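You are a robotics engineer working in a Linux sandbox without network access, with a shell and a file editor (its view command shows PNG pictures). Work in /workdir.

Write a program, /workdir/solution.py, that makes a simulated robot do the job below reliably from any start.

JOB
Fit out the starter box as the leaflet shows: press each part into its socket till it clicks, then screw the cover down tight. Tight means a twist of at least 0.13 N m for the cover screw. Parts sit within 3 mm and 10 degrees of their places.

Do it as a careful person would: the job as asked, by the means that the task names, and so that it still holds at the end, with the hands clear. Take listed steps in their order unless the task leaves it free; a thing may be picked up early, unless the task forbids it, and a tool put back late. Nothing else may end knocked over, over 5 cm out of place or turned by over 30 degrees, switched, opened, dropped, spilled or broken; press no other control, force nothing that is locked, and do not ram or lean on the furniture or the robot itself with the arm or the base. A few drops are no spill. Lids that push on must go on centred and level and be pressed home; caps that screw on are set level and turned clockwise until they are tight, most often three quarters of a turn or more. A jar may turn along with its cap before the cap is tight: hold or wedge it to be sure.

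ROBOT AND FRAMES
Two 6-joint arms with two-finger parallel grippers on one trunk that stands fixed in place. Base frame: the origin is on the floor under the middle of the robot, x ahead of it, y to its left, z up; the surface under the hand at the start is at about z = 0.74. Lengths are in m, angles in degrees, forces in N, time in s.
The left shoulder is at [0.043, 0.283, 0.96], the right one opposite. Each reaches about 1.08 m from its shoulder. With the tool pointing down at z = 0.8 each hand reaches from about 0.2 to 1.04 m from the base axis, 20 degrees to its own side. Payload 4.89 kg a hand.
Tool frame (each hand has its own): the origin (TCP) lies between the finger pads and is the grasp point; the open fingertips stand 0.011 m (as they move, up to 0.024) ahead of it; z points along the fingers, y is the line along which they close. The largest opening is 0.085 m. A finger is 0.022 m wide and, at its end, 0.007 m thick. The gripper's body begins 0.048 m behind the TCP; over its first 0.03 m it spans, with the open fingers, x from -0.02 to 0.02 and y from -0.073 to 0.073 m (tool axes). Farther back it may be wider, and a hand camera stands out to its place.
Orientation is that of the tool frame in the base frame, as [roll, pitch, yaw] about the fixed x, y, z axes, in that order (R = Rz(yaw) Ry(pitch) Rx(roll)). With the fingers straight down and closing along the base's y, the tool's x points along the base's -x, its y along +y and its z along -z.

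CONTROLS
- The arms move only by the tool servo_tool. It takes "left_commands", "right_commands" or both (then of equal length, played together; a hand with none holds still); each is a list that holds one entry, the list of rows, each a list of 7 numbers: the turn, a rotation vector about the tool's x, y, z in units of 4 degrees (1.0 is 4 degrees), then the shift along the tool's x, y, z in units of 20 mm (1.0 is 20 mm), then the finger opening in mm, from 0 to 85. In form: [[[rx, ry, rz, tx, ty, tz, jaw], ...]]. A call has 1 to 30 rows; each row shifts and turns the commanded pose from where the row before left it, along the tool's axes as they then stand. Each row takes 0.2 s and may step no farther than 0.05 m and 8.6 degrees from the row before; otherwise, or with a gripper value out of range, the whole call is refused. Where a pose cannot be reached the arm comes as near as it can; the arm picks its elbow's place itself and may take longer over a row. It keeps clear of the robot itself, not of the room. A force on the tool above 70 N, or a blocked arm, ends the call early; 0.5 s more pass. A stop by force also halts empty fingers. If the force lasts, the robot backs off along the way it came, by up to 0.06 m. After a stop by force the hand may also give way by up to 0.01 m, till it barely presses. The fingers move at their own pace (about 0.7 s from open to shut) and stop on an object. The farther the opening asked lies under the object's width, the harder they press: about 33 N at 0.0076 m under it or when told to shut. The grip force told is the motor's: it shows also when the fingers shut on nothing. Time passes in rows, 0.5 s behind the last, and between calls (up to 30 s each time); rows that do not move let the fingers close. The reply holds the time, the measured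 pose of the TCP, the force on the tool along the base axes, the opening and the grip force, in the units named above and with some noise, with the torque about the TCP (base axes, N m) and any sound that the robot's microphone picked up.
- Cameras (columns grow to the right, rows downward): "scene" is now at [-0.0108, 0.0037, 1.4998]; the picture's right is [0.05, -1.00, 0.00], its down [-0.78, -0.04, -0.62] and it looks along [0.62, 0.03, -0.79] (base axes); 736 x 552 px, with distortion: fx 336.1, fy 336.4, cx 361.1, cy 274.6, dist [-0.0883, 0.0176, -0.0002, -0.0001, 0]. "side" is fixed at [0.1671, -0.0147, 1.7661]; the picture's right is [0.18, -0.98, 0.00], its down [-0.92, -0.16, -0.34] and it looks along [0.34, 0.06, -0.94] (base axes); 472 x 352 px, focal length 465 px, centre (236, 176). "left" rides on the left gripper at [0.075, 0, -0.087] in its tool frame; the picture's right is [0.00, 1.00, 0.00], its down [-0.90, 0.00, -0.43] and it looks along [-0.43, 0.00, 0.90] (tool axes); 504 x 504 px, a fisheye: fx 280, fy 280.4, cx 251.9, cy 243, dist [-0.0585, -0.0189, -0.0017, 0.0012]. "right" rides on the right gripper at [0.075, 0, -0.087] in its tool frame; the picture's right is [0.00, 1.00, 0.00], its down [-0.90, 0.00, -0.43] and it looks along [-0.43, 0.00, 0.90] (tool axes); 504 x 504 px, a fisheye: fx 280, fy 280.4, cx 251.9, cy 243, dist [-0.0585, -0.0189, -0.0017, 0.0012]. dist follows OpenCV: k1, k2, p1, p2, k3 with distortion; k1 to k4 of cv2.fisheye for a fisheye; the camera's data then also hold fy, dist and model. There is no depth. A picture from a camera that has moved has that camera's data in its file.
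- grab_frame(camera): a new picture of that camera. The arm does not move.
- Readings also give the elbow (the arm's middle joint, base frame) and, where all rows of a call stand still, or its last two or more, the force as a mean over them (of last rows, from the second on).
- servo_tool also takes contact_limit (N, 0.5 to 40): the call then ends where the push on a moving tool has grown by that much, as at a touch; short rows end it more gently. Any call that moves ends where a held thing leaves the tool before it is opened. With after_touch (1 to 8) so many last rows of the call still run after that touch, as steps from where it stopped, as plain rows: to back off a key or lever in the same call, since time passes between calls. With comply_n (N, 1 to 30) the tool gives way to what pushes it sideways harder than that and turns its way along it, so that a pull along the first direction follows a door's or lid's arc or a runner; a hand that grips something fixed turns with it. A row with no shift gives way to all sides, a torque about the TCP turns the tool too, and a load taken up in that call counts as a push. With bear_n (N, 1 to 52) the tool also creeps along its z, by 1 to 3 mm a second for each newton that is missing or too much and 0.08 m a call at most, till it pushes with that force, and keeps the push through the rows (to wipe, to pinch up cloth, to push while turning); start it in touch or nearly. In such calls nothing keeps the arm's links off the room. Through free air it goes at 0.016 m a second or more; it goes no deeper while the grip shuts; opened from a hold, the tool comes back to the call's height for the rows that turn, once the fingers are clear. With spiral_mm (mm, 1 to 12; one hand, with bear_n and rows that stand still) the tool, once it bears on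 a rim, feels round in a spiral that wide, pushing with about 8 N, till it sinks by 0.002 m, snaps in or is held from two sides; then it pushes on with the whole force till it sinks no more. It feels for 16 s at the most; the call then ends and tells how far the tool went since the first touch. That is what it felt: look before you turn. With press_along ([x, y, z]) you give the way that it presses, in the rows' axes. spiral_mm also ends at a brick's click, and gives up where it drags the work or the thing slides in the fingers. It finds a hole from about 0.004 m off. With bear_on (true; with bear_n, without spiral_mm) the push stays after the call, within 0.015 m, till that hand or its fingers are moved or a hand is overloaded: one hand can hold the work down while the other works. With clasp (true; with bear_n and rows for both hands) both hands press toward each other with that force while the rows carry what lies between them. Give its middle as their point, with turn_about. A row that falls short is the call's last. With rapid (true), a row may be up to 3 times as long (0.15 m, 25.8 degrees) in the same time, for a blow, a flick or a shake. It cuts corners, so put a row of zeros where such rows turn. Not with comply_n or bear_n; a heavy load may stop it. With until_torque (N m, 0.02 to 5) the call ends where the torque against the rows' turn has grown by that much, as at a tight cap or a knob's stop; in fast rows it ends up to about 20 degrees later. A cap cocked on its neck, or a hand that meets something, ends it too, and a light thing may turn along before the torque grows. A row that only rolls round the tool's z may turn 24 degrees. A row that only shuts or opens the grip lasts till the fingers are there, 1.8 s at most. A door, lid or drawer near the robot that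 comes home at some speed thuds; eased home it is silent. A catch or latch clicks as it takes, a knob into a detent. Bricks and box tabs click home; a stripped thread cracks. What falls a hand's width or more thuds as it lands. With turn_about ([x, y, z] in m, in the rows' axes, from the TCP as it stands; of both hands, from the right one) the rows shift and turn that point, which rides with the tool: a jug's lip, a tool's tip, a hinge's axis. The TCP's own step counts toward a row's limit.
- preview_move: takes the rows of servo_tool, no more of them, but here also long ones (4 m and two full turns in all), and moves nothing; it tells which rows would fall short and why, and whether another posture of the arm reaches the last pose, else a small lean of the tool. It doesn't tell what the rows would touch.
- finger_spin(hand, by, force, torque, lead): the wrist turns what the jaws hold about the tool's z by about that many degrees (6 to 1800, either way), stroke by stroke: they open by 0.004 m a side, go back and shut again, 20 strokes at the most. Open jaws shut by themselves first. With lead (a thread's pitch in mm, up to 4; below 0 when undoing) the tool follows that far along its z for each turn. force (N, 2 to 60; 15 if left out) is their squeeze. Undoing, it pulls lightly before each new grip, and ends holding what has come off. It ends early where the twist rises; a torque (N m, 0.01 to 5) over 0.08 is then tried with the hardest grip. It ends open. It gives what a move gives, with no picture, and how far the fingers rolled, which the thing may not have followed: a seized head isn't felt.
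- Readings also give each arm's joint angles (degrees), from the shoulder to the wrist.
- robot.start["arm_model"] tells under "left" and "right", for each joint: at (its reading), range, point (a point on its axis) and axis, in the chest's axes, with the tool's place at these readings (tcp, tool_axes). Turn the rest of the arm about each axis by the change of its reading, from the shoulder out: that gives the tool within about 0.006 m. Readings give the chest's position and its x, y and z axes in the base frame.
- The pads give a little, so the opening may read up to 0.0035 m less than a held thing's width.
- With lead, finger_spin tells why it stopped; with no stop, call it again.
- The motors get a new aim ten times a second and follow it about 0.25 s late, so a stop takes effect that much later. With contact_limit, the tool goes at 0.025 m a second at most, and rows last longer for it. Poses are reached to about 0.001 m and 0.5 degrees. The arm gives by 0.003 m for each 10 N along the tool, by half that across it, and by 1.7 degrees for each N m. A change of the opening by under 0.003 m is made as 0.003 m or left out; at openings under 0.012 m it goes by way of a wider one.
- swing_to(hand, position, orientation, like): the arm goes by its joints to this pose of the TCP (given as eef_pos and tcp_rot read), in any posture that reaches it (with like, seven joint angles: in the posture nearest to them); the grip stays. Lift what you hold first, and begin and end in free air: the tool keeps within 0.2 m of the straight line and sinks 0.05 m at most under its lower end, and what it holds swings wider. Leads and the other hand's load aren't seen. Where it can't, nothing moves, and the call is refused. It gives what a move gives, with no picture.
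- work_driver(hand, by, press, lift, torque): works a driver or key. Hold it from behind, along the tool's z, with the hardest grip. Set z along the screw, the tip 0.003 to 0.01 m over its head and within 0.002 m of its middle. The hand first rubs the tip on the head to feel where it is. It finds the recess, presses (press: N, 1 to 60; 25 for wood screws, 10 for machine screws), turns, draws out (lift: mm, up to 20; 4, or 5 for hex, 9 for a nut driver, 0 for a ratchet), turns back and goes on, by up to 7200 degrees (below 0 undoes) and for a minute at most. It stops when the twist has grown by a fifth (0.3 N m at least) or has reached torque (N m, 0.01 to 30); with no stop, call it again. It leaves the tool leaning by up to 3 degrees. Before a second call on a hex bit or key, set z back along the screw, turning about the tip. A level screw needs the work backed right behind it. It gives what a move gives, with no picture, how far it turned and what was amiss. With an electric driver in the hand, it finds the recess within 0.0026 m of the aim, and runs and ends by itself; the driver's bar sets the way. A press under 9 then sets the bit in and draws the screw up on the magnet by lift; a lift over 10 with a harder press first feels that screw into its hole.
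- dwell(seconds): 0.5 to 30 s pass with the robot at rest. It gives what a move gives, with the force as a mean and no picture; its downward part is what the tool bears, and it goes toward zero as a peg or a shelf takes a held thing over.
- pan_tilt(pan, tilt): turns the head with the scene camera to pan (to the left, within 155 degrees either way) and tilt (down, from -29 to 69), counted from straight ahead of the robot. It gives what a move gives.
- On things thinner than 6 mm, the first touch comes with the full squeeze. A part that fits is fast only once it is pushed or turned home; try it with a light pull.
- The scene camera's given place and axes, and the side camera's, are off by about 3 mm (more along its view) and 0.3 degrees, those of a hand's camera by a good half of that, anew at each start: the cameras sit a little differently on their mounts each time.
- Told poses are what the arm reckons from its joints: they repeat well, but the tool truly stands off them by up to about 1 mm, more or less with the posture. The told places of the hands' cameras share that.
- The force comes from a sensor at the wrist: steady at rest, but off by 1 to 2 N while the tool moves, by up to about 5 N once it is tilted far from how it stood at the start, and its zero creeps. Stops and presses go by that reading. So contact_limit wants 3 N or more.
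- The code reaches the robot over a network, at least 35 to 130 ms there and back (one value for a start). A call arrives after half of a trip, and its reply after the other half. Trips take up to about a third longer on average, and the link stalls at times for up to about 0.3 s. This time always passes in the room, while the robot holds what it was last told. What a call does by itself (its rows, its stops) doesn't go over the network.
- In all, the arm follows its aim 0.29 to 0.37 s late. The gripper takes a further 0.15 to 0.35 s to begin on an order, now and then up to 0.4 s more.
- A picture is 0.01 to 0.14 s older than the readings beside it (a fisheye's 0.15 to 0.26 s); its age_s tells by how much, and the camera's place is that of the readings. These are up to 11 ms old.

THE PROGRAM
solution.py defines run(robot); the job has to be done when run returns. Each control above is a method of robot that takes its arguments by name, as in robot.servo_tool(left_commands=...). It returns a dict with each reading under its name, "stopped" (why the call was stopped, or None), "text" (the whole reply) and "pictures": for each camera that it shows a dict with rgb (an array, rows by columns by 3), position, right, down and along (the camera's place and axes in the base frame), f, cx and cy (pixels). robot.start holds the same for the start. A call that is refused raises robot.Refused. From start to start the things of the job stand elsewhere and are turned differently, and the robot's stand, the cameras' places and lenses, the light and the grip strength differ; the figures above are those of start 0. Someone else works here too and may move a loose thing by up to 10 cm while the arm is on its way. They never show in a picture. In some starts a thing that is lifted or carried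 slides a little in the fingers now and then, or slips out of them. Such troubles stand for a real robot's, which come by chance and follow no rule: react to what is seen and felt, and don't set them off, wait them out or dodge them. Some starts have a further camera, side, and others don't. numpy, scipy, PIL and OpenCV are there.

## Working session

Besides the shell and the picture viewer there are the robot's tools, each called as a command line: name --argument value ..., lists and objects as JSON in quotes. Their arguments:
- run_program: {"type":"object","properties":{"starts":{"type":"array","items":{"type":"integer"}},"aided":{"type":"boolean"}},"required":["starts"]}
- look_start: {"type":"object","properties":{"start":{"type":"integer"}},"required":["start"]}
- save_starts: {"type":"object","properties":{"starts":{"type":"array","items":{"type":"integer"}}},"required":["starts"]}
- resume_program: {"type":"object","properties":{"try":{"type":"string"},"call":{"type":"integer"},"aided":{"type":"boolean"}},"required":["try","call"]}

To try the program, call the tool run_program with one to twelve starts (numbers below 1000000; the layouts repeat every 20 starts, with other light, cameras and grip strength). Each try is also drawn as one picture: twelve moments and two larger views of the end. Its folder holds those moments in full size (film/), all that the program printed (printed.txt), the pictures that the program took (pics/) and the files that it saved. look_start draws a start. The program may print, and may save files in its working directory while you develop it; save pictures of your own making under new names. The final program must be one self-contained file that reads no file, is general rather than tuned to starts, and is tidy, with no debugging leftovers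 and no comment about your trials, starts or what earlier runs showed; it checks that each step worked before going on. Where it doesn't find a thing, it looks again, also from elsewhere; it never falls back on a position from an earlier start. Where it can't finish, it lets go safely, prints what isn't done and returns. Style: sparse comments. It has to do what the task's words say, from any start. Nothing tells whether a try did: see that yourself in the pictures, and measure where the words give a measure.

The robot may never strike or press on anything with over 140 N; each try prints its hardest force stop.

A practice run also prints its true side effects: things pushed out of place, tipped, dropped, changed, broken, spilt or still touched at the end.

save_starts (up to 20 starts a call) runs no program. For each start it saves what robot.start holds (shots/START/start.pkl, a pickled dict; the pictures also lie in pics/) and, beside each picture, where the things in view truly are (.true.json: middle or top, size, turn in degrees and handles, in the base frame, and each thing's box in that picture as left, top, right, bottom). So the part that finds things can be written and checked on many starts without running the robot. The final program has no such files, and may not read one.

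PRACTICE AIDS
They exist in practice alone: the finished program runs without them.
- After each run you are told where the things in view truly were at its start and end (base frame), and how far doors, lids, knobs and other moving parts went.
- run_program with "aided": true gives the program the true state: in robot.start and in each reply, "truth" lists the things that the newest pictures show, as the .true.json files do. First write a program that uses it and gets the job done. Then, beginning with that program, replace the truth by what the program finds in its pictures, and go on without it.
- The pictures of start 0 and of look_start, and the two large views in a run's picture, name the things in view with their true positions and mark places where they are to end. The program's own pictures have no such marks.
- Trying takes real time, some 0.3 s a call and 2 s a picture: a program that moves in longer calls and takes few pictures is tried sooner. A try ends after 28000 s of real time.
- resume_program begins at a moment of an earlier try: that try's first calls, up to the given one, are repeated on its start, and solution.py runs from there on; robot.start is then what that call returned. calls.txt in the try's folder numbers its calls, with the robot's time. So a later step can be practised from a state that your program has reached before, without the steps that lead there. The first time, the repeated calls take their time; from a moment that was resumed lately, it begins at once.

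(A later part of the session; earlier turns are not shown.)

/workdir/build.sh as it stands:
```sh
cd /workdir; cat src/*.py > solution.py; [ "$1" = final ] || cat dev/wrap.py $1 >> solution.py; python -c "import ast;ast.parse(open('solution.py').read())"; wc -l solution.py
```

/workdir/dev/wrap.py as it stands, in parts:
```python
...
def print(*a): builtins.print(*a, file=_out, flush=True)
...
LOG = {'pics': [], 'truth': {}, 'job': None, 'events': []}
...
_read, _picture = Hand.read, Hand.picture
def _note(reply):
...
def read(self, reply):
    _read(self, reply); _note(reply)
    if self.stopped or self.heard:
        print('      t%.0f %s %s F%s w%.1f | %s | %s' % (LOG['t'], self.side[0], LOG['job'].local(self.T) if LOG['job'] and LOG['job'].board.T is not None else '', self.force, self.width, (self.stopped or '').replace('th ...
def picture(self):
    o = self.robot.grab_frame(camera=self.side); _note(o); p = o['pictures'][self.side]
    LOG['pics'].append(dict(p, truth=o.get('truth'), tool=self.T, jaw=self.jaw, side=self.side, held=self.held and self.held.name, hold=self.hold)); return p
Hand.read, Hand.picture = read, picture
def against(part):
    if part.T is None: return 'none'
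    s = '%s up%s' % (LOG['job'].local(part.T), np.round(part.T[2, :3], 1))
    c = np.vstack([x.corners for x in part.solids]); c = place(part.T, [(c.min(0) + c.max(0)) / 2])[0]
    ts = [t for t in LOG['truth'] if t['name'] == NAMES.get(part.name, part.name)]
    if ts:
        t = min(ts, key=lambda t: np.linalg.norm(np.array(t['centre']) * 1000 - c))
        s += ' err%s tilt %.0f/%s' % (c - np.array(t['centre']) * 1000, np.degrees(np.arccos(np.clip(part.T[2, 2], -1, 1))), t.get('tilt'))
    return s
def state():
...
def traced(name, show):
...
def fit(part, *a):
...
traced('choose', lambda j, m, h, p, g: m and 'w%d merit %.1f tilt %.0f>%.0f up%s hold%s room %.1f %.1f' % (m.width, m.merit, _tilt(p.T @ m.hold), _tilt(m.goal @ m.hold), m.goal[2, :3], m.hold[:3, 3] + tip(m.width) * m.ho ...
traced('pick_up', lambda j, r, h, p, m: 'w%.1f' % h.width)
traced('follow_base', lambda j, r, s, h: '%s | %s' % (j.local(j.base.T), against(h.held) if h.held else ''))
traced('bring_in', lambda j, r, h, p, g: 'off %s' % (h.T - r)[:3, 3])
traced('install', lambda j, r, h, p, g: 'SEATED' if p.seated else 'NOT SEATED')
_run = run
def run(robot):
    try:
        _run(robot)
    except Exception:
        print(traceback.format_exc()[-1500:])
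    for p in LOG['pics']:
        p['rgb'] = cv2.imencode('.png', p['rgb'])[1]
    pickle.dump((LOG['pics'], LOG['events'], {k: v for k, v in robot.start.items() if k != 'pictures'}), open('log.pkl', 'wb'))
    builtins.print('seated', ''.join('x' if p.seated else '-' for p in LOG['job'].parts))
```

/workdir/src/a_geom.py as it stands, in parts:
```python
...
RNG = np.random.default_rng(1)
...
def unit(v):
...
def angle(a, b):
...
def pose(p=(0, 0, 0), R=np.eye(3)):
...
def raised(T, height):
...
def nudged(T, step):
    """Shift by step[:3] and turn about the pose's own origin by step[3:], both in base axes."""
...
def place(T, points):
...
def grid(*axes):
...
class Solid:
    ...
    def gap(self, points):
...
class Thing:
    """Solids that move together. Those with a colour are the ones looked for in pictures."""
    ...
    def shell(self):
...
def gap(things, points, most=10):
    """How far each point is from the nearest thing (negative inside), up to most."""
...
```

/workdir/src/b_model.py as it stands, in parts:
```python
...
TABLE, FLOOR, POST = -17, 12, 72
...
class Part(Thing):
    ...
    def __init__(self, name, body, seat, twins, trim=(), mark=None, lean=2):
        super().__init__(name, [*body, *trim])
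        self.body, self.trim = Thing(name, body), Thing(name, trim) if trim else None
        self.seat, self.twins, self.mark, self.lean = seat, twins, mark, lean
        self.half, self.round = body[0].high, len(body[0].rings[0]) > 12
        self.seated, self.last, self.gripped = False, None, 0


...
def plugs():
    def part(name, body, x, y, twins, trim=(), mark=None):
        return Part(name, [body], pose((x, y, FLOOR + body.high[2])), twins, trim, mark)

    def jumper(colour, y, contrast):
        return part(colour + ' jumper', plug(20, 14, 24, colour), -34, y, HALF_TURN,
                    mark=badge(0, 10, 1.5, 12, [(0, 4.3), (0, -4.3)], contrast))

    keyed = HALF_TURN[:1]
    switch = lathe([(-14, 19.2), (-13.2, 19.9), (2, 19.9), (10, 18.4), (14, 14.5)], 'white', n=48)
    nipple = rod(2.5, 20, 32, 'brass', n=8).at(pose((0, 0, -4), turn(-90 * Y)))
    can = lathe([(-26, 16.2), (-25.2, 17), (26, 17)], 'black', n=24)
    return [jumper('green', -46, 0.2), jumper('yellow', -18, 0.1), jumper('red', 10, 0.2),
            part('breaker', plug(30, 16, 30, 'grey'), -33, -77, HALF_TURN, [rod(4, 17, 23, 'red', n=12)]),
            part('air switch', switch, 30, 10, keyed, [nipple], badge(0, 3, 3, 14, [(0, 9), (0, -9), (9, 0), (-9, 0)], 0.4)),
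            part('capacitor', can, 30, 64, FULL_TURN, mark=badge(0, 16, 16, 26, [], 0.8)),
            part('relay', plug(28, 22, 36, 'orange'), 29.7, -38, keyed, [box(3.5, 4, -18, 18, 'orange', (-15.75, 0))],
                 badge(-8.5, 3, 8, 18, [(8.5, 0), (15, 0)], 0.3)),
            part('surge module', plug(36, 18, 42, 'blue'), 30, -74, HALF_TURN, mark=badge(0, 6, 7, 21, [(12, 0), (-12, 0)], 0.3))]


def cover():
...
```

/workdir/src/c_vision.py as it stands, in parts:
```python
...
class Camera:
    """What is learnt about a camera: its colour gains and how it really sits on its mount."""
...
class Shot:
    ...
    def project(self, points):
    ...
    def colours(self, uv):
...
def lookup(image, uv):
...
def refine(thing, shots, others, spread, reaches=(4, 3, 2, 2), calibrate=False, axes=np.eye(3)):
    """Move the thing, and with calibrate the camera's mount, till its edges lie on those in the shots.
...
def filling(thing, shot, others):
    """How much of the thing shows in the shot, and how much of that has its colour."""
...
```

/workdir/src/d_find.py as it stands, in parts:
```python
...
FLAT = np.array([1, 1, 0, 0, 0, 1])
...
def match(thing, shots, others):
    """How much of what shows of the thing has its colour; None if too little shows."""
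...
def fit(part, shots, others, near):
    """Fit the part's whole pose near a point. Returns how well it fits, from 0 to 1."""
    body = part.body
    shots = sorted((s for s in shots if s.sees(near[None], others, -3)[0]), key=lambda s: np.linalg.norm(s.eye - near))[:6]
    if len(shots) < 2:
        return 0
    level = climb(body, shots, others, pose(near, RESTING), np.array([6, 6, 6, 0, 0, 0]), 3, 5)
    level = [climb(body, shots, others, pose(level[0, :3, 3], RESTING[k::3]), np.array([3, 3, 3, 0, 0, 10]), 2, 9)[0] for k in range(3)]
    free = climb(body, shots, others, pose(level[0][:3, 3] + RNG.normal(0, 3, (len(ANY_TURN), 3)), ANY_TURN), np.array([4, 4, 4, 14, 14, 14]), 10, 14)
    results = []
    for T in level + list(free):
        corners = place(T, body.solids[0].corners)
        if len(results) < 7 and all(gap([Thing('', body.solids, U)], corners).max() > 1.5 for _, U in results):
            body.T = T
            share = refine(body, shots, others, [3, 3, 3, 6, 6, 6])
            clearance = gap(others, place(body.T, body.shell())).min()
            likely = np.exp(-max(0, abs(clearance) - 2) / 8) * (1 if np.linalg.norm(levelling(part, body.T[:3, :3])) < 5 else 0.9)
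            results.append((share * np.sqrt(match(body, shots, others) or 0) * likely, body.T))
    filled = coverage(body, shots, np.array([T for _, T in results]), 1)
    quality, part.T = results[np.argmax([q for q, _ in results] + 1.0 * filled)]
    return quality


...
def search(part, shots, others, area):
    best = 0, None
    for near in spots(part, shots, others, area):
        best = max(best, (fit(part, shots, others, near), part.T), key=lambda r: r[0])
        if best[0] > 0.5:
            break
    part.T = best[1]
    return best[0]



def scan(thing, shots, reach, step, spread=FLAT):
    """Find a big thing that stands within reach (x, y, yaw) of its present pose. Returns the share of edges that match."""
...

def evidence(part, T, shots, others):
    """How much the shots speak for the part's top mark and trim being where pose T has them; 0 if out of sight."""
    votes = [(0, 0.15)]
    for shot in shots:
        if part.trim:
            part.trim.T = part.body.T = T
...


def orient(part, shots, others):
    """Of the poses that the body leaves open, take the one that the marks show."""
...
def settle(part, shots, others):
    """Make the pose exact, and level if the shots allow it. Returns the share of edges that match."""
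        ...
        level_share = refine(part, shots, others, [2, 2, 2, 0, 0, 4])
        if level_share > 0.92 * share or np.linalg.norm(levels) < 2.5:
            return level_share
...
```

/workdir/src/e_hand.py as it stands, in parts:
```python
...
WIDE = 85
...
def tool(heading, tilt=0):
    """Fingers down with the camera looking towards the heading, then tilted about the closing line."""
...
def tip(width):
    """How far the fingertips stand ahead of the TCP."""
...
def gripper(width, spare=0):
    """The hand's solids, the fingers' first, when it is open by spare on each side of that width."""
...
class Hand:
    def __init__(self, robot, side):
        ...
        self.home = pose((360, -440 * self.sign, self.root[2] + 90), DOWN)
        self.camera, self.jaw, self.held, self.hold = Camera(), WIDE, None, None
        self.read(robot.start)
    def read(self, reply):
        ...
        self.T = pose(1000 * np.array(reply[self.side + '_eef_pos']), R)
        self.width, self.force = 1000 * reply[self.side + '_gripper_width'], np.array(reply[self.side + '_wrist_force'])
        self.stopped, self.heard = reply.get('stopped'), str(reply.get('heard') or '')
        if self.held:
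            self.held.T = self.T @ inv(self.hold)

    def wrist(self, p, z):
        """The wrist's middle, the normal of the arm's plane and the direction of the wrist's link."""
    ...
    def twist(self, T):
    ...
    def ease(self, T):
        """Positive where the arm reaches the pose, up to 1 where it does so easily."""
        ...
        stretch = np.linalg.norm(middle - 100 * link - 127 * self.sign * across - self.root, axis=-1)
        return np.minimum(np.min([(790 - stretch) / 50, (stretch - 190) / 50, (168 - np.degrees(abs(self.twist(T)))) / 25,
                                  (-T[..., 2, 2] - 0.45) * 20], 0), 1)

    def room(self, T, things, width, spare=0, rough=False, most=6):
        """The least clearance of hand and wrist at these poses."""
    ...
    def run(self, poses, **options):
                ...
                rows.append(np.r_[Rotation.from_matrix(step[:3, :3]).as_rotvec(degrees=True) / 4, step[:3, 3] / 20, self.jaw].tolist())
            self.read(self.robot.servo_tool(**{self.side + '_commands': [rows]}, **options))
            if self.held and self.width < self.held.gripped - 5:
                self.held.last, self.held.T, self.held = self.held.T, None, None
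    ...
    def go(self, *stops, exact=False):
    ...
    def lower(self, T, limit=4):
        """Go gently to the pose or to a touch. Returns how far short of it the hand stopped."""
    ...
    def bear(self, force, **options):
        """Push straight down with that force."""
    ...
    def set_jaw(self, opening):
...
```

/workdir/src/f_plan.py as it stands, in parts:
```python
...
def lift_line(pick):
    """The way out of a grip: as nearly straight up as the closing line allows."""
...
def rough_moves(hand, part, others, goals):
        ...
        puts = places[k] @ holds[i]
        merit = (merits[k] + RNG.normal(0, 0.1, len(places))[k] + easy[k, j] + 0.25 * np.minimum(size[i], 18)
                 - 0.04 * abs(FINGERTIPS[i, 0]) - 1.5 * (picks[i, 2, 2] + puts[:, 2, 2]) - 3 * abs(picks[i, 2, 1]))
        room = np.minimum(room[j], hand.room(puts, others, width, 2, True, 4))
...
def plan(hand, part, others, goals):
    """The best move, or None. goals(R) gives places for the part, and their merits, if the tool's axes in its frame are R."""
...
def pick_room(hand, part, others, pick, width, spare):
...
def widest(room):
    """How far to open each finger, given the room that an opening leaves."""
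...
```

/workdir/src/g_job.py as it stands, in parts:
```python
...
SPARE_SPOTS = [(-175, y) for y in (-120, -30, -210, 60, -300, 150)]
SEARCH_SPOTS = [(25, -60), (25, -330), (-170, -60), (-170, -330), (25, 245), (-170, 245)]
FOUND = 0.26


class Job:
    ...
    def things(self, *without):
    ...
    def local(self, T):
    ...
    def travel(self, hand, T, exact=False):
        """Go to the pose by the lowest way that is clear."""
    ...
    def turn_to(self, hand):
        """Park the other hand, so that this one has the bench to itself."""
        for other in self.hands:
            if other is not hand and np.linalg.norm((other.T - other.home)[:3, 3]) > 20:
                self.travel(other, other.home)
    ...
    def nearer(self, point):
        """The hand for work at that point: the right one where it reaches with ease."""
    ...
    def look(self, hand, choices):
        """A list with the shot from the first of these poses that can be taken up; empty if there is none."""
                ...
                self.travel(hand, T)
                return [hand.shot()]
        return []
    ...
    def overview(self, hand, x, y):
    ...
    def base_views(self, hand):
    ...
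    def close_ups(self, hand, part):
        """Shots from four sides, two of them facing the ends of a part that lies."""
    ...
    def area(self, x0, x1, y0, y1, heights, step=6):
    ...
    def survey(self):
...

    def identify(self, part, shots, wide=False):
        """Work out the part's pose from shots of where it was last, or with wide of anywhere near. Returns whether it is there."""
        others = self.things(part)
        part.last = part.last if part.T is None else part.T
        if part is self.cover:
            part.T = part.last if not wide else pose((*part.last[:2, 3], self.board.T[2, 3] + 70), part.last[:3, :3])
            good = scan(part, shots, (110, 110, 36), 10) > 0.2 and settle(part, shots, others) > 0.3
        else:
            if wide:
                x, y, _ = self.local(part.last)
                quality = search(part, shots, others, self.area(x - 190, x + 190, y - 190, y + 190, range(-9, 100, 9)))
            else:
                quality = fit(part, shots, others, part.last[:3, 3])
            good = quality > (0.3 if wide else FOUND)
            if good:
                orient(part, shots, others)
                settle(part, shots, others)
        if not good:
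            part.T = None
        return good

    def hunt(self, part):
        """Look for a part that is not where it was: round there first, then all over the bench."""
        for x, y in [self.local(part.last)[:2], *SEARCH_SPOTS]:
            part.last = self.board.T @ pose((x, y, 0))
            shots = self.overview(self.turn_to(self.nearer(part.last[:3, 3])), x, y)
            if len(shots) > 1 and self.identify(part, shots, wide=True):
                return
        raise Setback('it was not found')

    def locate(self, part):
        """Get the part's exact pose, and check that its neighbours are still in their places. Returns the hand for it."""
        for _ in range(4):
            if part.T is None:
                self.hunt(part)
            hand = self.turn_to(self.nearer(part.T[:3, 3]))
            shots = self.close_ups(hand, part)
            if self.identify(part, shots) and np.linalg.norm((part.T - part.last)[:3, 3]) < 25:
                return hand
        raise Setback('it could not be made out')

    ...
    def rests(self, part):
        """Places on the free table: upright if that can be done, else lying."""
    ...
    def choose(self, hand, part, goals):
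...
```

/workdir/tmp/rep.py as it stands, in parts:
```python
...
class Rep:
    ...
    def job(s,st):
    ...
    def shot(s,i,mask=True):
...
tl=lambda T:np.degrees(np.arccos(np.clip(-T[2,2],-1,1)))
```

View /workdir/tmp/a.png

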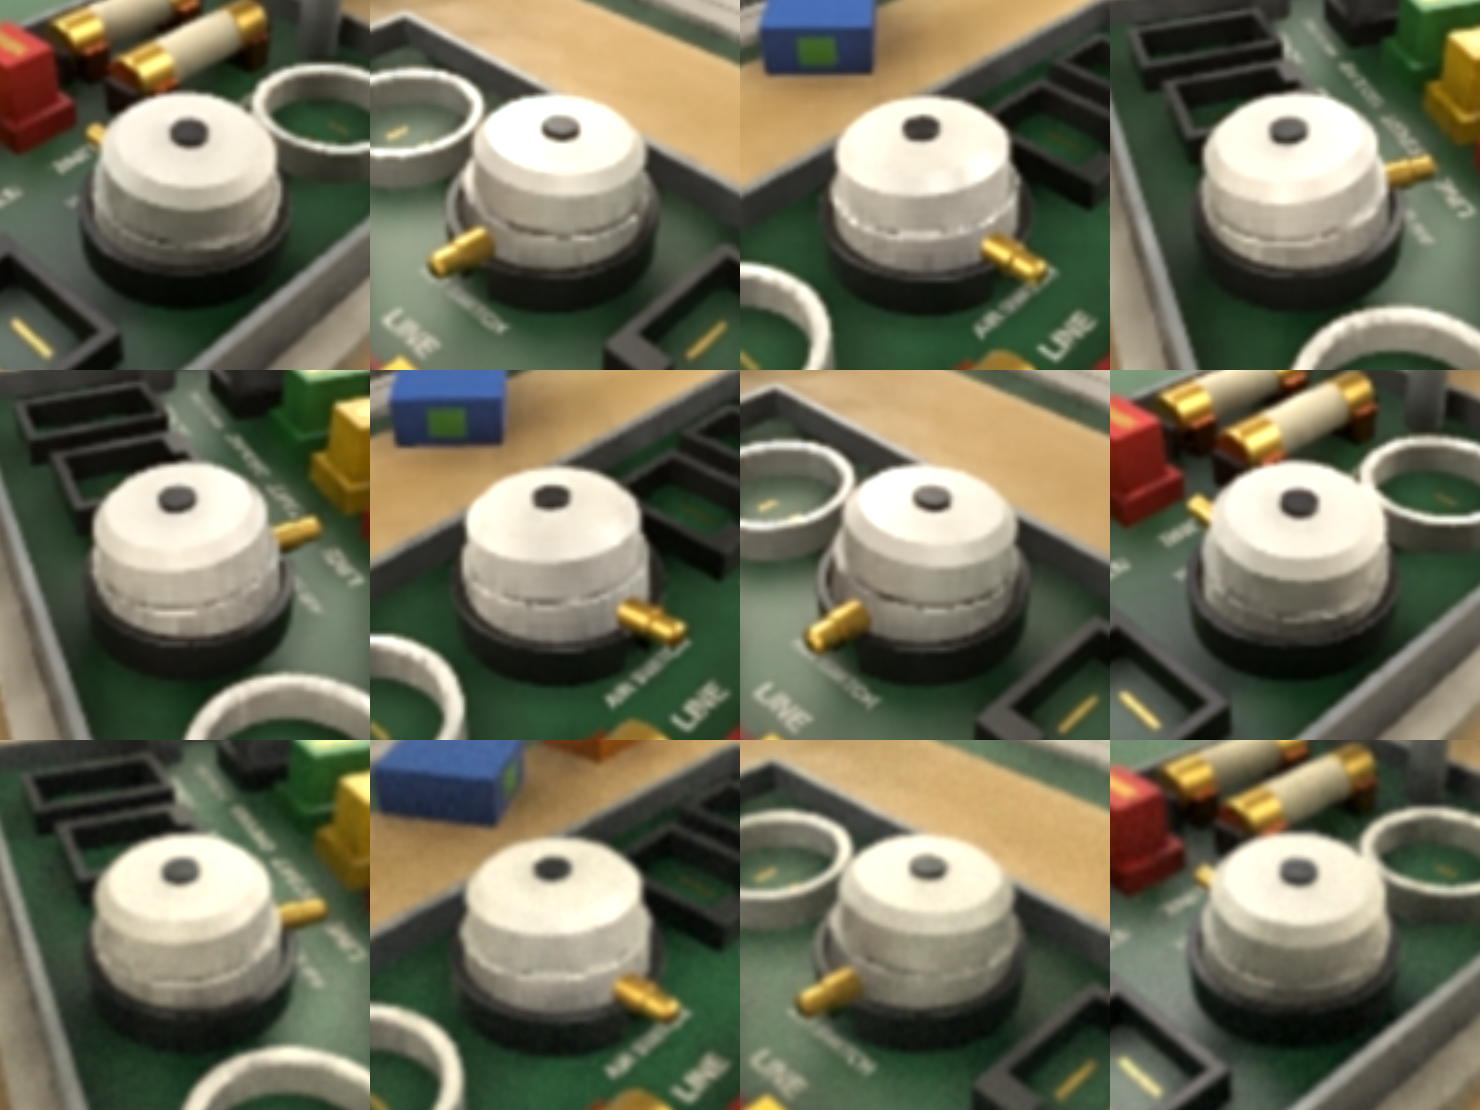

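```bash
cd /workdir && sed -n 100,124p runs/013_start1/log.txt | cut -c1-170; head -c 1500 runs/013_start1/calls.txt; grep -n -i "short\|reach\|limit" runs/013_start1/calls.txt | grep -v contact_limit | head | cut -c1-400; cat runs/013_start1/printed.txt | head -20
```

```text
  t1109 #108 choose w34 merit 18.4 tilt 45>45 up[0. 0. 1.] hold[ 1.  -5.2 -1.1] room 4.2 6.0 (1s)
  t1135 #109 pick_up w33.1 (0s)
      t1148 r [-174.9 -109.3   25.9] F[-0.7  0.1  2.1] w33.1 | stopped in row 6 (right hand): TOUCH; the commanded pose now | 
  t1169 #113 identify capacitor n4 True q0.40 ev1.33 [-175.  -119.8    7.5] up[ 0. -0.  1.] err[ 0.3  0.2 -1.8] tilt 0/0 (1s)
  t1169 #113 choose w34 merit 11.8 tilt 0>0 up[0. 0. 1.] hold[ 0.  0. -9.] room 6.0 6.0 (3s)
capacitor: it has been moved
  t1196 #118 identify capacitor n4 True q0.39 ev1.11 [-175.1 -119.8    7.7] up[ 0. -0.  1.] err[ 0.2  0.3 -1.6] tilt 0/0 (1s)
  t1196 #118 choose w34 merit 11.9 tilt 0>0 up[0. 0. 1.] hold[ 0.  0. -9.] room 6.0 6.0 (3s)
  t1225 #119 pick_up w34.0 (0s)
  t1236 #120 follow_base [-0.3 -0.3  0. ] | [ 53.1  23.8 117.4] up[0. 0. 1.] err[ 0.4  0.  -1.9] tilt 0/0 (0s)
      t1246 r [30.2 63.  57.3] F[0.  0.  0.5] w34.0 | stopped in row 7 (right hand): TOUCH; the commanded pose now | 
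  t1246 #120 bring_in off [ 0.4 -0.5  5.9] (0s)
      t1251 r [30.5 63.  50.1] F[-1.  -0.3  1.4] w34.0 | stopped in row 6 (right hand): it sank and bears again, or i | snap
  t1254 #120 install SEATED (0s)
  t1275 #124 identify relay n4 True q0.51 ev1.21 [ 161.  -306.9    3.5] up[-0.4 -0.9  0.3] err[ 0.3 -0.5 -0.1] tilt 72/73 (1s)
  t1275 #124 choose w28 merit 15.8 tilt 59>15 up[0. 0. 1.] hold[  0.  -14.5  -3.9] room 3.9 6.0 (1s)
relay: the arm fell short
  t1306 #128 identify relay n4 True q0.51 ev1.20 [ 160.6 -306.6    3.6] up[-0.4 -0.9  0.3] err[-0.1 -0.3  0. ] tilt 73/73 (1s)
  t1306 #128 choose w28 merit 15.8 tilt 53>23 up[0. 0. 1.] hold[  0.  -13.4   1. ] room 6.0 5.6 (1s)
  t1336 #129 pick_up w28.1 (0s)
      t1351 r [-174.6 -142.7   23.6] F[-0.7  1.1 -0.9] w28.1 | stopped in row 6 (right hand): TOUCH; the commanded pose now | 
  t1375 #133 identify relay n4 True q0.61 ev1.14 [-175.1 -120.5    0.1] up[0. 0. 1.] err[ 0.5  0.5 -1.2] tilt 0/0 (1s)
  t1375 #133 choose w22 merit 11.9 tilt 0>0 up[0. 0. 1.] hold[0. 0. 3.] room 6.0 4.3 (0s)
  t1395 #134 pick_up w22.0 (0s)
  t1400 #135 follow_base [-0.2 -0.1  0. ] | [ 73.3 -38.1 108.7] up[ 0. -0.  1.] err[-0.2  0.2 -1.6] tilt 0/0 (0s)
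1 3.6 s servo_tool
2 6.1 s servo_tool
3 6.3 s grab_frame
4 11.8 s servo_tool
5 11.9 s grab_frame
6 16.9 s servo_tool
7 17.0 s grab_frame
8 20.1 s servo_tool
9 20.2 s grab_frame
10 25.2 s servo_tool
11 25.3 s grab_frame
12 34.4 s servo_tool
13 34.5 s grab_frame
14 39.3 s servo_tool
15 39.4 s grab_frame
16 42.0 s servo_tool
17 42.1 s grab_frame
18 46.9 s servo_tool
19 47.0 s grab_frame
20 54.7 s servo_tool
21 60.0 s servo_tool
22 60.1 s grab_frame
23 65.1 s servo_tool
24 65.2 s grab_frame
25 68.6 s servo_tool
26 68.7 s grab_frame
27 73.7 s servo_tool
28 73.8 s grab_frame
29 81.1 s servo_tool
30 81.2 s grab_frame
31 86.0 s servo_tool
32 86.2 s grab_frame
33 88.7 s servo_tool
34 88.8 s grab_frame
35 93.6 s servo_tool
36 93.7 s grab_frame
37 100.5 s servo_tool
38 102.9 s servo_tool
39 103.0 s grab_frame
40 107.8 s servo_tool
41 107.9 s grab_frame
42 110.5 s servo_tool
43 110.6 s grab_frame
44 115.4 s servo_tool
45 115.5 s grab_frame
46 133.0 s servo_tool
47 138.0 s servo_tool
48 138.1 s grab_frame
49 144.9 s servo_tool
50 150.5 s servo_tool
51 150.6 s grab_frame
52 155.4 s servo_tool
53 155.5 s grab_frame
54 160.3 s servo_tool
55 160.4 s grab_frame
56 166.3 s servo_tool
57 166.4 s grab_frame
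58 168.5 s servo_tool
59 169.8 s servo_tool
60 171.2 s servo_tool
61 172.6 s servo_tool
62 173.9 s servo_tool
63 177.7 s servo_tool
64 179.3 s servo_tool
65 180.8 s servo_tool
66 187.7 s servo_tool
67 187.8 s grab_frame
68 189.4 s servo_tool
69 190.8 s servo_tool
70 192.1 s servo_tool
71 193.5seated xxxxxxxxxxxxx
```

```bash
cd /workdir && cat > tmp/t16.py <<'EOF'
exec(open('/workdir/tmp/rep.py').read())
r=Rep('013_start1')
for e in r.events:
    if e[0]=='pick_up' and e[3]['n']==124:
        j=r.job(e[3]); h=j.right
        print(h.T, tl(h.T), h.ease(h.T), np.degrees(h.twist(h.T)))
        m,a,l=h.wrist(h.T[:3,3],h.T[:3,2]); print(m,a,l, h.T[:3,2]@a, np.linalg.norm(m-100*l-127*a-h.root))
        T=e[2]['hands'][1]; print(T,np.degrees(h.twist(T)))
        part=j.parts[8]; mv=j.choose(h,part,j.rests(part)); P=part.T@mv.hold; print(P,tl(P),np.degrees(h.twist(P)))
print(r.start['arm_model']['right'])
EOF
python tmp/t16.py; awk '$2>1270 && $2<1300' runs/013_start1/calls.txt
```

```text
[[   0.63   -0.7     0.33  721.5 ]
 [  -0.26   -0.6    -0.76 -237.  ]
 [   0.73    0.39   -0.56  823.3 ]
 [   0.      0.      0.      1.  ]] 55.987471164121374 1.0 -122.23003415520527
[640.74 -53.38 958.67] [-0.37  0.93  0.  ] [0.93 0.37 0.05] -0.8283428226164942 575.0448992974444
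[[   0.49   -0.85   -0.17  719.8 ]
 [  -0.8    -0.52    0.3  -284.6 ]
 [  -0.34   -0.01   -0.94  807.8 ]
 [   0.      0.      0.      1.  ]] -128.40290349481805
[[   0.66   -0.7     0.26  706.64]
 [  -0.32   -0.58   -0.75 -242.99]
 [   0.68    0.41   -0.61  786.42]
 [   0.      0.      0.      1.  ]] 52.60299259056295 -118.65104556631505
{'at': [-11.36, -2.94, 0.0, 111.98, 109.1, 90.06, -11.37], 'range': [[-170.0, 170.0], [-95.0, 112.0], [0.0, 0.0], [2.0, 164.0], [-66.0, 273.0], [-170.0, 170.0], [-175.0, 175.0]], 'point': [[0.06, -0.42, 0.0], [0.0872, -0.2847, 0.0], [0.0872, -0.2847, 0.0], [0.04, -0.4088, 0.4244], [0.4033, -0.4819, 0.2966], [0.4283, -0.3574, 0.2966], [0.5265, -0.3772, 0.1967]], 'axis': [[0.0, 0.0, 1.0], [0.1971, 0.9804, 0.0], [0.0, 0.0, 0.0], [0.1971, 0.9804, 0.0], [-0.1971, -0.9804, 0.0], [-0.9804, 0.1971, -0.001], [0.0008, -0.0011, -1.0]], 'slides': [False, False, False, False, False, False, False], 'tcp': [0.5266, -0.3773, 0.0546], 'tool_axes': [[-1.0, -0.0001, -0.0008], [-0.0001, 1.0, -0.0011], [0.0008, -0.0011, -1.0]]}
549 1270.3 s servo_tool
550 1270.4 s grab_frame
551 1275.2 s servo_tool
552 1275.2 s grab_frame
553 1281.6 s servo_tool
554 1282.5 s servo_tool
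555 1283.5 s servo_tool
556 1284.5 s servo_tool
557 1285.5 s servo_tool
558 1286.8 s servo_tool
559 1291.6 s servo_tool
560 1291.7 s grab_frame
561 1296.5 s servo_tool
562 1296.6 s grab_frame
```

```bash
cd /workdir && ls runs/002_start3/pics | head -30; cat > tmp/t17.py <<'EOF'
exec(open('/workdir/tmp/rep.py').read())
best=[]
for k in range(4):
    r=Rep('013_start%d'%k); j=r.job(r.events[-1][3]); L=j.leaflet.T
    o=place(L,[[-95,210,0]])[0]; u=place(L,[[-95,-210,0]])[0]-o; v=place(L,[[50,210,265]])[0]-o
    a,b=np.meshgrid(np.linspace(0,1,1260),np.linspace(1,0,900))
    P=o+a[...,None]*u+b[...,None]*v
    for i in range(0,len(r.pics)):
        s=r.shot(i) if i%1==0 else None
        Q=P[::60,::60]; uv=s.project(Q); c=lookup(s.clear,uv)
        ar=np.abs(np.cross(np.diff(uv,axis=0)[:,:-1],np.diff(uv,axis=1)[:-1]))
        best.append(((np.sqrt(ar)*c[:-1,:-1]).mean(),k,i))
    b0=max(x for x in best if x[1]==k); print(b0)
    s=r.shot(b0[2],False); cv2.imwrite('tmp/leaf%d.png'%k,np.clip(s.colours(s.project(P)),0,255).astype(np.uint8)[...,::-1])
EOF
python tmp/t17.py 2>&1 | grep -v Warn
```

```text
000_left.json
000_left.png
000_right.json
000_right.png
000_scene.json
000_scene.png
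000_side.json
000_side.png
004_right.json
004_right.png
006_right.json
006_right.png
008_right.json
008_right.png
011_right.json
011_right.png
013_right.json
013_right.png
015_right.json
015_right.png
019_right.json
019_right.png
023_right.json
023_right.png
026_right.json
026_right.png
  ar=np.abs(np.cross(np.diff(uv,axis=0)[:,:-1],np.diff(uv,axis=1)[:-1]))
(np.float64(5.198882600463476), 0, 98)
(np.float64(4.830361489194276), 1, 5)
(np.float64(4.622337834531236), 2, 170)
(np.float64(9.665938834167232), 3, 170)
```

View /workdir/tmp/leaf3.png

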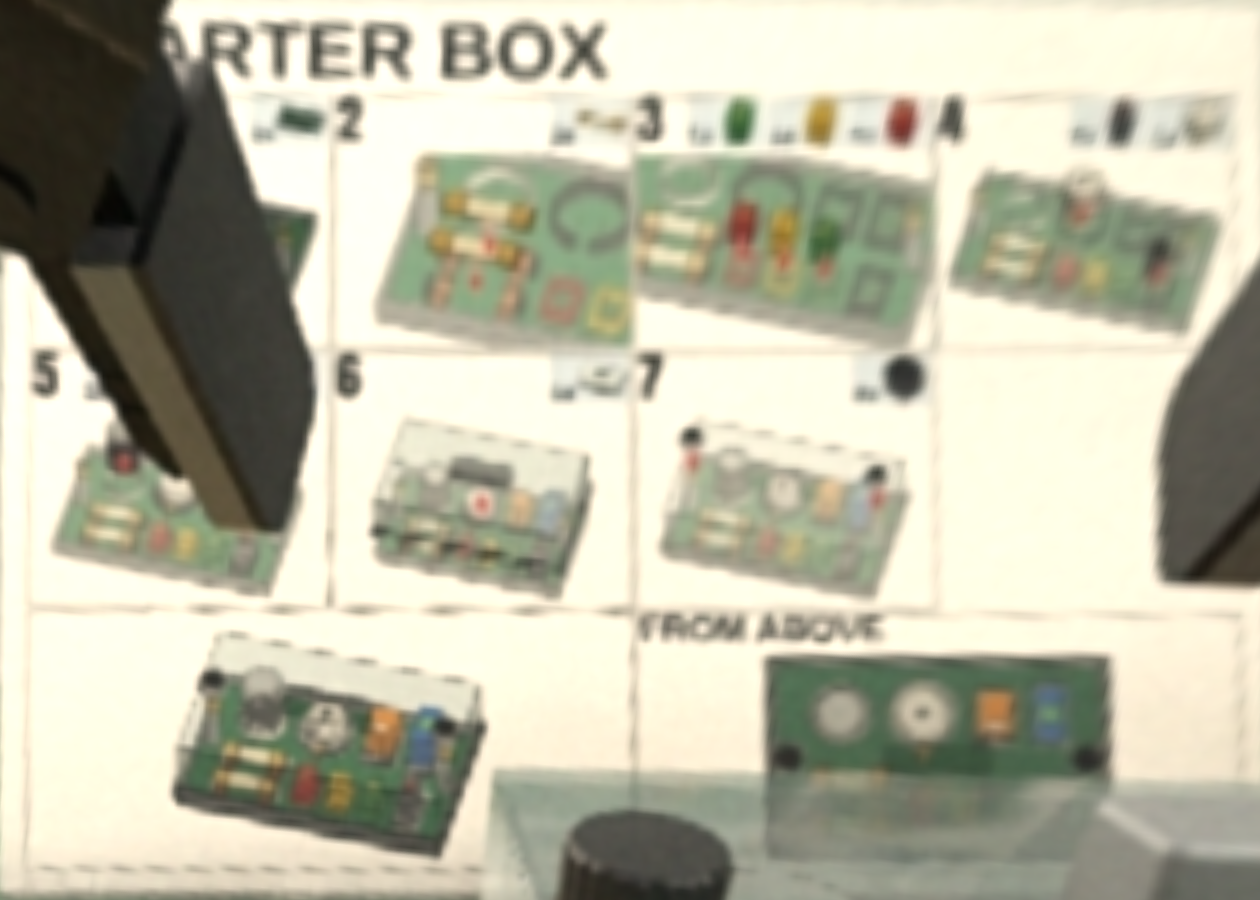

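```bash
cd /workdir && cp -r src src_v1 && python - <<'EOF'
def sub(f, *pairs):
    s=open(f).read()
    for a,b in zip(pairs[::2],pairs[1::2]):
        assert s.count(a)==1,(f,a,s.count(a))
        s=s.replace(a,b)
    open(f,'w').write(s)
sub('src/b_model.py',
"        self.seated, self.last, self.gripped = False, None, 0\n",
"        self.seated = self.tight = False\n        self.last, self.gripped, self.mishaps = None, 0, 0\n",
"[(-26, 16.2), (-25.2, 17), (26, 17)]","[(-26, 16.2), (-25.2, 17), (24.6, 17), (26, 15.6)]")
sub('src/d_find.py',
"clearance = gap(others, place(body.T, body.shell())).min()",
"clearance = gap(others, place(body.T, np.vstack([body.shell(), 0 * Z]))).min()",
"if level_share > 0.92 * share or np.linalg.norm(levels) < 2.5:",
"if level_share > 0.92 * share or np.linalg.norm(levels) < max(2.5, 60 / part.body.size):",
"    return best[0]\n\n\n\ndef scan","    return best[0]\n\n\ndef scan",
"def evidence(",
'''def fit_cover(cover, shots, others):
    """The clear hood's outline gives the rough pose and its handle the exact one. Returns how well the handle fits."""
    scan(cover, shots, (110, 110, 36), 10)
    handle, results = cover.body, []
    for handle.T in cover.T @ pose(grid([-8, -4, 0, 4, 8], [0], [0, 4])):
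        results.append((refine(handle, shots, others, [3, 3, 3, 0, 0, 2], (6, 4, 3, 2, 2)), handle.T))
    share, cover.T = max(results, key=lambda r: r[0])
    return share


def evidence(''')
sub('src/e_hand.py',
"self.camera, self.jaw, self.held, self.hold = Camera(), WIDE, None, None",
"self.camera, self.jaw, self.held, self.hold, self.clicked = Camera(), WIDE, None, None, False",
"        self.width, self.force = 1000 * reply[self.side + '_gripper_width'], np.array(reply[self.side + '_wrist_force'])\n        self.stopped, self.heard = reply.get('stopped'), str(reply.get('heard') or '')\n",
"""        self.width, self.stopped = 1000 * reply[self.side + '_gripper_width'], reply.get('stopped')
        heard = str(reply.get('heard') or '')
        if 'snap' in heard or 'pop' in heard:
            self.clicked = heard.rfind('snap') > heard.rfind('pop')
""",
"""        return np.minimum(np.min([(790 - stretch) / 50, (stretch - 190) / 50, (168 - np.degrees(abs(self.twist(T)))) / 25,
                                  (-T[..., 2, 2] - 0.45) * 20], 0), 1)
""",
"""        folded = -self.sign * (T[..., :3, 2] * across).sum(-1)
        return np.min([(790 - stretch) / 50, (stretch - 190) / 50, (168 - np.degrees(abs(self.twist(T)))) / 25,
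                       (-T[..., 2, 2] - 0.45) * 20, (0.8 - folded) * 15], 0).clip(None, 1)
""",
"""            self.read(self.robot.servo_tool(**{self.side + '_commands': [rows]}, **options))
""",
"""            self.read(self.robot.servo_tool(**{self.side + '_commands': [rows]}, **options))
""",
"""    def picture(self):
        return self.robot.grab_frame(camera=self.side)['pictures'][self.side]

    def shot(self):
        return Shot(self.picture(), self.camera, self.jaw == WIDE)
""",
"""    def picture(self):
        return self.robot.grab_frame(camera=self.side)['pictures'][self.side]

    def check_hold(self, picture):
        \"\"\"See whether the held part has slid down in the fingers, and allow for it.\"\"\"
        part, shots, results = self.held, [Shot(picture, self.camera)], []
        expected, fingers = part.T, Thing('fingers', gripper(part.gripped, 0.5)[:4], self.T)
        for part.T in raised(expected, -np.arange(0, 16, 3.0)[:, None]):
            results.append((refine(part, shots, [fingers], [0.3, 0.5, 1.5, 1, 2, 1], (3, 2, 2), axes=self.T[:3, :3]), part.T))
        share, slid = max(results, key=lambda r: r[0])
        part.T = slid if share > results[0][0] + 0.15 else expected
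        self.hold = inv(part.T) @ self.T
""")
sub('src/f_plan.py',
"""        merit = (merits[k] + RNG.normal(0, 0.1, len(places))[k] + easy[k, j] + 0.25 * np.minimum(size[i], 18)
                 - 0.04""","""        variety = RNG.normal(0, 0.1 + 0.4 * part.mishaps, len(places))
        merit = (merits[k] + variety[k] + easy[k, j] + 0.25 * np.minimum(size[i], 18)
                 - 0.04""")
s=open('src/g_job.py').read()
head=s[:s.index("    def identify(self")]
head=head.replace("return [hand.shot()]","return [Shot(hand.picture(), hand.camera, True)]").replace("FOUND = 0.26\n","FOUND = 0.26\nTWIST = 0.18\n")
open('src/g_job.py','w').write(head+'''    def identify(self, part, shots, wide=False):
        """Work out the part's pose from shots of where it was last, or with wide of anywhere near. Returns whether it is there."""
        others = self.things(part)
        part.last = part.last if part.T is None else part.T
        if part is self.cover:
            part.T = part.last if not wide else pose((*part.last[:2, 3], self.board.T[2, 3] + 72), part.last[:3, :3])
            good = len(shots) > 1 and fit_cover(part, shots, others) > 0.4
        else:
            if wide:
                x, y, _ = self.local(part.last)
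                good = search(part, shots, others, self.area(x - 190, x + 190, y - 190, y + 190, range(-9, 100, 9))) > 0.3
            else:
                good = fit(part, shots, others, part.last[:3, 3]) > FOUND
            if good:
                orient(part, shots, others)
                settle(part, shots, others)
        if not good:
            part.T = None
        return good

    def loose_near(self, part, reach):
        """The other loose parts within reach of this one, the nearest first."""
        def distance(other):
            return gap([other], part.T[None, :3, 3], reach)[0]

        loose = [p for p in self.things(part) if p in self.parts and not p.seated]
        return sorted((p for p in loose if distance(p) < reach), key=distance)

    def missing(self, part, shots):
        """Whether the shots show the part's place without it."""
        part.body.T = part.T
        seen = match(part.body, shots, self.things(part))
        return seen is not None and seen < 0.22

    def hunt(self, part):
        """Look for a part that is not where it was: round there first, then all over the bench."""
        origin = part.last
        for x, y in [self.local(origin)[:2], *SEARCH_SPOTS]:
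            part.last = pose(place(self.board.T, [(x, y, 0)])[0], origin[:3, :3])
            shots = self.overview(self.turn_to(self.nearer(part.last[:3, 3])), x, y)
            if len(shots) > 1 and self.identify(part, shots, wide=True):
                return
        part.last = origin
        raise Setback('it was not found')

    def locate(self, part):
        """Get the part's exact pose, and check that its neighbours are still in their places. Returns the hand for it."""
        for _ in range(4):
            if part.T is None:
                self.hunt(part)
            hand = self.turn_to(self.nearer(part.T[:3, 3]))
            shots = self.close_ups(hand, part)
            if self.identify(part, shots) and np.linalg.norm((part.T - part.last)[:3, 3]) < 25:
                for other in self.loose_near(part, 130):
                    if other is not self.cover and self.missing(other, shots):
                        self.identify(other, shots, wide=True)
                return hand
        raise Setback('it could not be made out')

    def in_place(self, part, above):
        """Whether the part stands over its seat, no higher than that above it."""
        seats = self.base.T @ part.seat @ part.twins
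        off = (part.T - seats[0])[:3, 3]
        return np.linalg.norm(off[:2]) < 3.5 and -9 < off[2] < above and angle(seats, part.T).min() < 14

    # handling

    def seats(self, part, lean):
        poses = self.base.T @ part.seat @ part.twins

        def goals(R):
            upright = -poses[:, 2, :3] @ R[:, 2] > np.cos(np.radians(lean))
            return poses[upright], np.zeros(upright.sum())

        return goals

    def rests(self, part):
        """Places on the free table: upright if that can be done, else lying."""
        loose = self.things(part, self.board, self.trunk)
        spots = place(self.board.T, [(x, y, TABLE) for x, y in SPARE_SPOTS] if part is not self.cover else [(25, 245, 0)])
        spot = spots[np.argmax(gap(loose, spots + 10 * Z, 70) - 0.01 * np.arange(len(spots)))]

        def goals(R):
            y, poses, merits = R[:, 1], [], []
            crosswise = abs(y[2]) < 0.5
            sides = [np.cross(y, Z), np.cross(Z, y)] if crosswise else [part.T[2, :3]] if part.round else [X, -X, Y, -Y]
            ups = [(Z, 8)] * int(crosswise and part not in self.screws)
            ups += [(unit(u - (u @ y) * y), 0) for u in sides if part is not self.cover]
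            for up, merit in ups:
                if R[:, 2] @ up < -0.45:
                    for closing, liking in ((X, 0.3), (-X, 0.3), (Y, 0), (-Y, 0))[2 * (part is self.cover):]:
                        turned = np.c_[np.cross(closing, Z), closing, Z] @ np.c_[np.cross(y, up), y, up].T
                        poses.append(pose(spot - (part.corners @ up).min() * Z, turned))
                        merits.append(merit + liking)
            return np.array(poses), np.array(merits)

        return goals

    def choose(self, hand, part, goals):
        """The best move; the fingers may brush a cloth if there is no other way."""
        move = plan(hand, part, self.things(part), goals)
        if not move and gap(self.cloth, part.T[None, :3, 3], 60) < 60:
            move = plan(hand, part, self.things(part, *self.cloth), goals)
        return move

    def check_unmoved(self, part, shot):
        body, others = part.body, self.things(part)
        body.T = part.T
        if filling(body, shot, others)[0] > 0.4:
            share = refine(body, [shot], others, FLAT * 3, (5, 4, 3, 2))
            if np.linalg.norm((body.T - part.T)[:3, 3]) > 4 or share < 0.15 or filling(body, shot, others)[1] < 0.22:
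                raise Setback('it has been moved')

    def grip(self, hand, part, move):
        pick = part.T @ move.hold
        line = lift_line(pick)
        hovers = [pose(height * line) @ pick for height in (45, 60, 80, 110, 140)]
        shots = self.look(self.turn_to(hand), hovers)
        if shots:
            self.check_unmoved(part, shots[0])
        opening = move.width + 2 * widest(lambda s: pick_room(hand, part, self.things(part, *self.cloth), pick, move.width, s))
        hand.set_jaw(opening)
        if not shots:
            self.travel(hand, hovers[0])
        hand.go(pose(35 * line) @ pick, exact=True)
        if hand.lower(pick, 6) > 2.5:
            raise Setback('something is in the way of the fingers')
        if hand.stopped:
            hand.go(raised(hand.T, 1))
        hand.set_jaw(0)
        if abs(hand.width - move.width + 1) > 3:
            hand.set_jaw(opening)
            raise Setback('the grip missed')
        hand.hold, part.gripped = move.hold @ pose((inv(pick) @ hand.T)[:3, 3] * (1, 0, 1)), move.width

    def pick_up(self, hand, part, move):
        self.grip(hand, part, move)
        hand.held, free = part, pose(12 * lift_line(hand.T)) @ hand.T
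        hand.go(free, raised(free, 25))

    def let_go(self, hand):
        part, hand.held = hand.held, None
        hand.set_jaw(part.gripped + 2 * widest(lambda s: hand.room(hand.T, self.things(part), part.gripped, s)))
        hand.go(pose(45 * lift_line(hand.T)) @ hand.T)

    def set_down(self, hand, goal):
        put = goal @ hand.hold
        self.travel(hand, raised(put, 35))
        hand.go(raised(put, 18))
        hand.lower(raised(put, -8), 3)
        self.let_go(hand)

    def set_aside(self, hand, part):
        """Put the part on the free table, upright if possible. Returns whether there was a way to."""
        move = self.choose(hand, part, self.rests(part))
        if move:
            self.pick_up(hand, part, move)
            self.set_down(hand, move.goal)
        return bool(move)

    def make_room(self, part):
        for other in self.loose_near(part, 70):
            if other is not self.cover and self.set_aside(self.locate(other), other):
                return
        raise Setback('there is no room to grip it')

    def follow_base(self, shots):
        """The base has some play in its frame: fit it anew, and what is seated in it goes along."""
        before = self.base.T
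        if refine(self.base, shots, self.things(self.base, self.board), [1.5, 1.5, 0, 0, 0, 0.7], (4, 3, 2, 2)) < 0.3:
            self.base.T = before
        for part in self.parts:
            if part.seated:
                part.T = self.base.T @ inv(before) @ part.T

    def bring_in(self, hand, part, goal):
        """Lower the held part into its place till it touches. Returns how far short of home that is."""
        seat = inv(self.base.T) @ goal
        heights = np.arange(0, 120, 2.0)
        clear = gap(self.things(part), place(raised(goal, heights[:, None]), part.shell())).min(1) > 4
        entry = heights[np.flatnonzero(~clear).max(initial=0) + 1]
        if part is not self.cover:
            self.travel(hand, raised(goal @ hand.hold, entry + 65) @ pose(-45 * X))
            picture = hand.picture()
            hand.check_hold(picture)
            self.follow_base([Shot(picture, hand.camera, False)])
        put = self.base.T @ seat @ hand.hold
        self.travel(hand, raised(put, entry + 25))
        hand.go(raised(put, entry + 10), exact=True)
        return hand.lower(raised(put, -7)) - 7

    def press_fuse(self, hand, fuse):
        """Press the fuse into its clips with the shut fingertips."""
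        poses = self.base.T @ pose(fuse.seat[:3, 3] + (fuse.half[0] + tip(0)) * Z, [tool(90), tool(-90)])
        T = poses[np.argmax(hand.room(poses, self.things(fuse), 0) + hand.ease(poses))]
        self.travel(hand, raised(T, 40))
        hand.set_jaw(0)
        hand.go(raised(T, 14), exact=True)
        if not 1.5 < hand.lower(raised(T, -5)) < 12:
            raise Setback('it does not lie in its clips')
        hand.bear(28)
        hand.go(raised(hand.T, 45))

    def press_plug(self, hand, part):
        """Feel the held plug into its socket and press it home. A round one is also turned till its key finds the slot."""
        hand.bear(25, spiral_mm=3)
        start = part.T
        for twist in (0, 2.5, -2.5, 5, -5) if part.round and len(part.twins) == 1 else (0,):
            if not hand.clicked:
                if twist:
                    free = raised(start, 2)
                    hand.go(pose(free[:3, 3], part.T[:3, :3]) @ hand.hold, nudged(free, np.r_[0, 0, 0, twist * Z]) @ hand.hold)
                hand.bear(30 if twist else 36)

    def install(self, hand, part, move):
        self.pick_up(hand, part, move)
        hand.clicked = False
        high = self.bring_in(hand, part, move.goal)
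        if part in self.plugs:
            self.press_plug(hand, part)
        elif high > 2.5:
            hand.bear(10, spiral_mm=3)
        if part in self.screws and hand.T[2, 2] < -0.998 and self.in_place(part, 2.5):
            return self.tighten(hand, part)
        self.let_go(hand)
        if part in self.fuses and not hand.clicked:
            self.press_fuse(hand, part)
        if hand.clicked and part in self.fuses + self.plugs:
            part.seated, part.T = True, move.goal

    def tighten(self, hand, screw):
        """Turn the gripped screw down till the twist is reached."""
        hand.held = None
        for _ in range(2):
            hand.read(self.robot.finger_spin(hand=hand.side, by=1800, force=15, torque=TWIST, lead=1.0))
            if hand.stopped:
                break
        screw.tight, hand.jaw = 'twist' in (hand.stopped or ''), max(hand.width, 30)
        screw.T = raised(self.base.T @ screw.seat, -4)
        hand.go(raised(hand.T, 45))

    def advance(self, part):
        """Look at the part and take the next step towards its being home."""
        hand = self.locate(part)
        if part is self.cover and self.in_place(part, 2):
            part.seated = True
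        elif part in self.screws and self.in_place(part, 3):
            part.seated = part.tight and self.in_place(part, -2.5)
            if not part.seated:
                part.T = pose(part.T[:3, 3], self.base.T[:3, :3])
                move = self.choose(hand, part, self.seats(part, part.lean))
                if not move:
                    raise Setback('there is no room to turn it')
                self.grip(hand, part, move)
                self.tighten(hand, part)
        else:
            for lean in (part.lean, 50) if part in self.screws else (part.lean,):
                for worker in sorted(self.hands, key=lambda h: h is not hand):
                    move = self.choose(worker, part, self.seats(part, lean))
                    if move:
                        return self.install(worker, part, move)
            if not self.set_aside(hand, part):
                self.make_room(part)

    def recover(self):
        """Get the hands free and empty."""
        for hand in self.hands:
            if not hand.parked():
                hand.go(raised(hand.T, 40))
            if hand.held:
                places, merits = self.rests(hand.held)(hand.hold[:3, :3])
                self.set_down(hand, places[np.argmax(merits + 20 * np.minimum(hand.ease(places @ hand.hold), 0.2))])

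    def fit_in(self, part):
        upset = False
        for _ in range(14):
            try:
                if upset:
                    self.recover()
                upset = False
                self.advance(part)
                if part.seated:
                    return
            except (Setback, self.robot.Refused) as why:
                print(f'{part.name}: {why}')
                upset, part.mishaps = True, part.mishaps + 1
        raise Setback(f'the {part.name} could not be put in')

    def inspect(self):
        """Look the fitted base over before it is covered."""
        shots = self.base_views(self.turn_to(self.left))
        self.follow_base(shots)
        for part in self.fuses + self.plugs:
            if self.missing(part, shots):
                self.locate(part)
                if not self.in_place(part, 3):
                    part.seated = False
                    self.fit_in(part)

    def work(self):
        self.survey()
        for part in self.parts:
            if part is self.cover:
                self.inspect()
            self.fit_in(part)


def run(robot):
    job = Job(robot)
    try:
        job.work()
        job.turn_to(None)
    except Exception as why:
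        print(f'Stopped: {why}')
        try:
            job.recover()
            job.turn_to(None)
        except Exception as why:
            print(f'The hands could not be cleared: {why}')
    undone = [part.name for part in job.parts if not part.seated]
    print('Not done: ' + ', '.join(undone) if undone else 'All parts are in and the cover is screwed down.')
''')
sub('src/g_job.py',"if other is not hand and np.linalg.norm((other.T - other.home)[:3, 3]) > 20:","if other is not hand and not other.parked():")
sub('src/e_hand.py',"    def wrist(self, p, z):","    def parked(self):\n        return np.linalg.norm((self.T - self.home)[:3, 3]) < 20\n\n    def wrist(self, p, z):")
sub('dev/wrap.py',
"""    _read(self, reply); _note(reply)
""","""    _read(self, reply); _note(reply)
    self.heard = str(reply.get('heard') or ''); self.force = np.array(reply[self.side + '_wrist_force']); LOG['text'] = reply.get('text')
""",
"traced('pick_up', lambda j, r, h, p, m: 'w%.1f' % h.width)","traced('grip', lambda j, r, h, p, m: '%s w%.1f' % (h.side, h.width))",
"lambda j, r, s, h: '%s | %s' % (j.local(j.base.T), against(h.held) if h.held else ''))","lambda j, r, s: '%s | %s' % (j.local(j.base.T), [against(h.held) for h in j.hands if h.held]))",
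"'off %s' % (h.T - r)[:3, 3])","'high %.1f' % r)",
"traced('install', lambda j, r, h, p, g: 'SEATED' if p.seated else 'NOT SEATED')",
"""traced('install', lambda j, r, h, p, g: 'SEATED' if p.seated else 'NOT SEATED' if p in j.fuses + j.plugs else '')
traced('inspect', lambda j, r: '')
_missing = Job.missing
def missing(self, part, shots):
    r = _missing(self, part, shots); m = match(part.body, shots, self.things(part))
    if m is not None and m < 0.35: print('MISSING' if r else '  weak', part.name, '%.2f' % m, against(part))
    return r
Job.missing = missing
_hold = Hand.check_hold
def check_hold(self, picture):
    before = self.held.T; _hold(self, picture)
    if np.abs(self.held.T - before).max() > 0.01: print('SLID', self.held.name, (self.held.T - before)[:3, 3], '%.1f' % angle(self.held.T, before))
Hand.check_hold = check_hold
_fit_cover = fit_cover
def fit_cover(*a):
    LOG['q'] = q = _fit_cover(*a); return q
_work = Job.work
def work(self):
    try: _work(self)
    except Exception:
        print(traceback.format_exc()[-1500:]); raise
Job.work = work
class Setback(Exception):
    def __init__(self, why):
        super().__init__(why + (' :: ' + str(LOG.get('text'))[:600].replace('\\n', ' ') if 'short' in why else ''))""",
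"""    try:
        _run(robot)
    except Exception:
        print(traceback.format_exc()[-1500:])
""","    _run(robot)\n")
EOF
bash build.sh; sed -n 1,14p tmp/rep.py >/dev/null
```

```text
1521 solution.py
```

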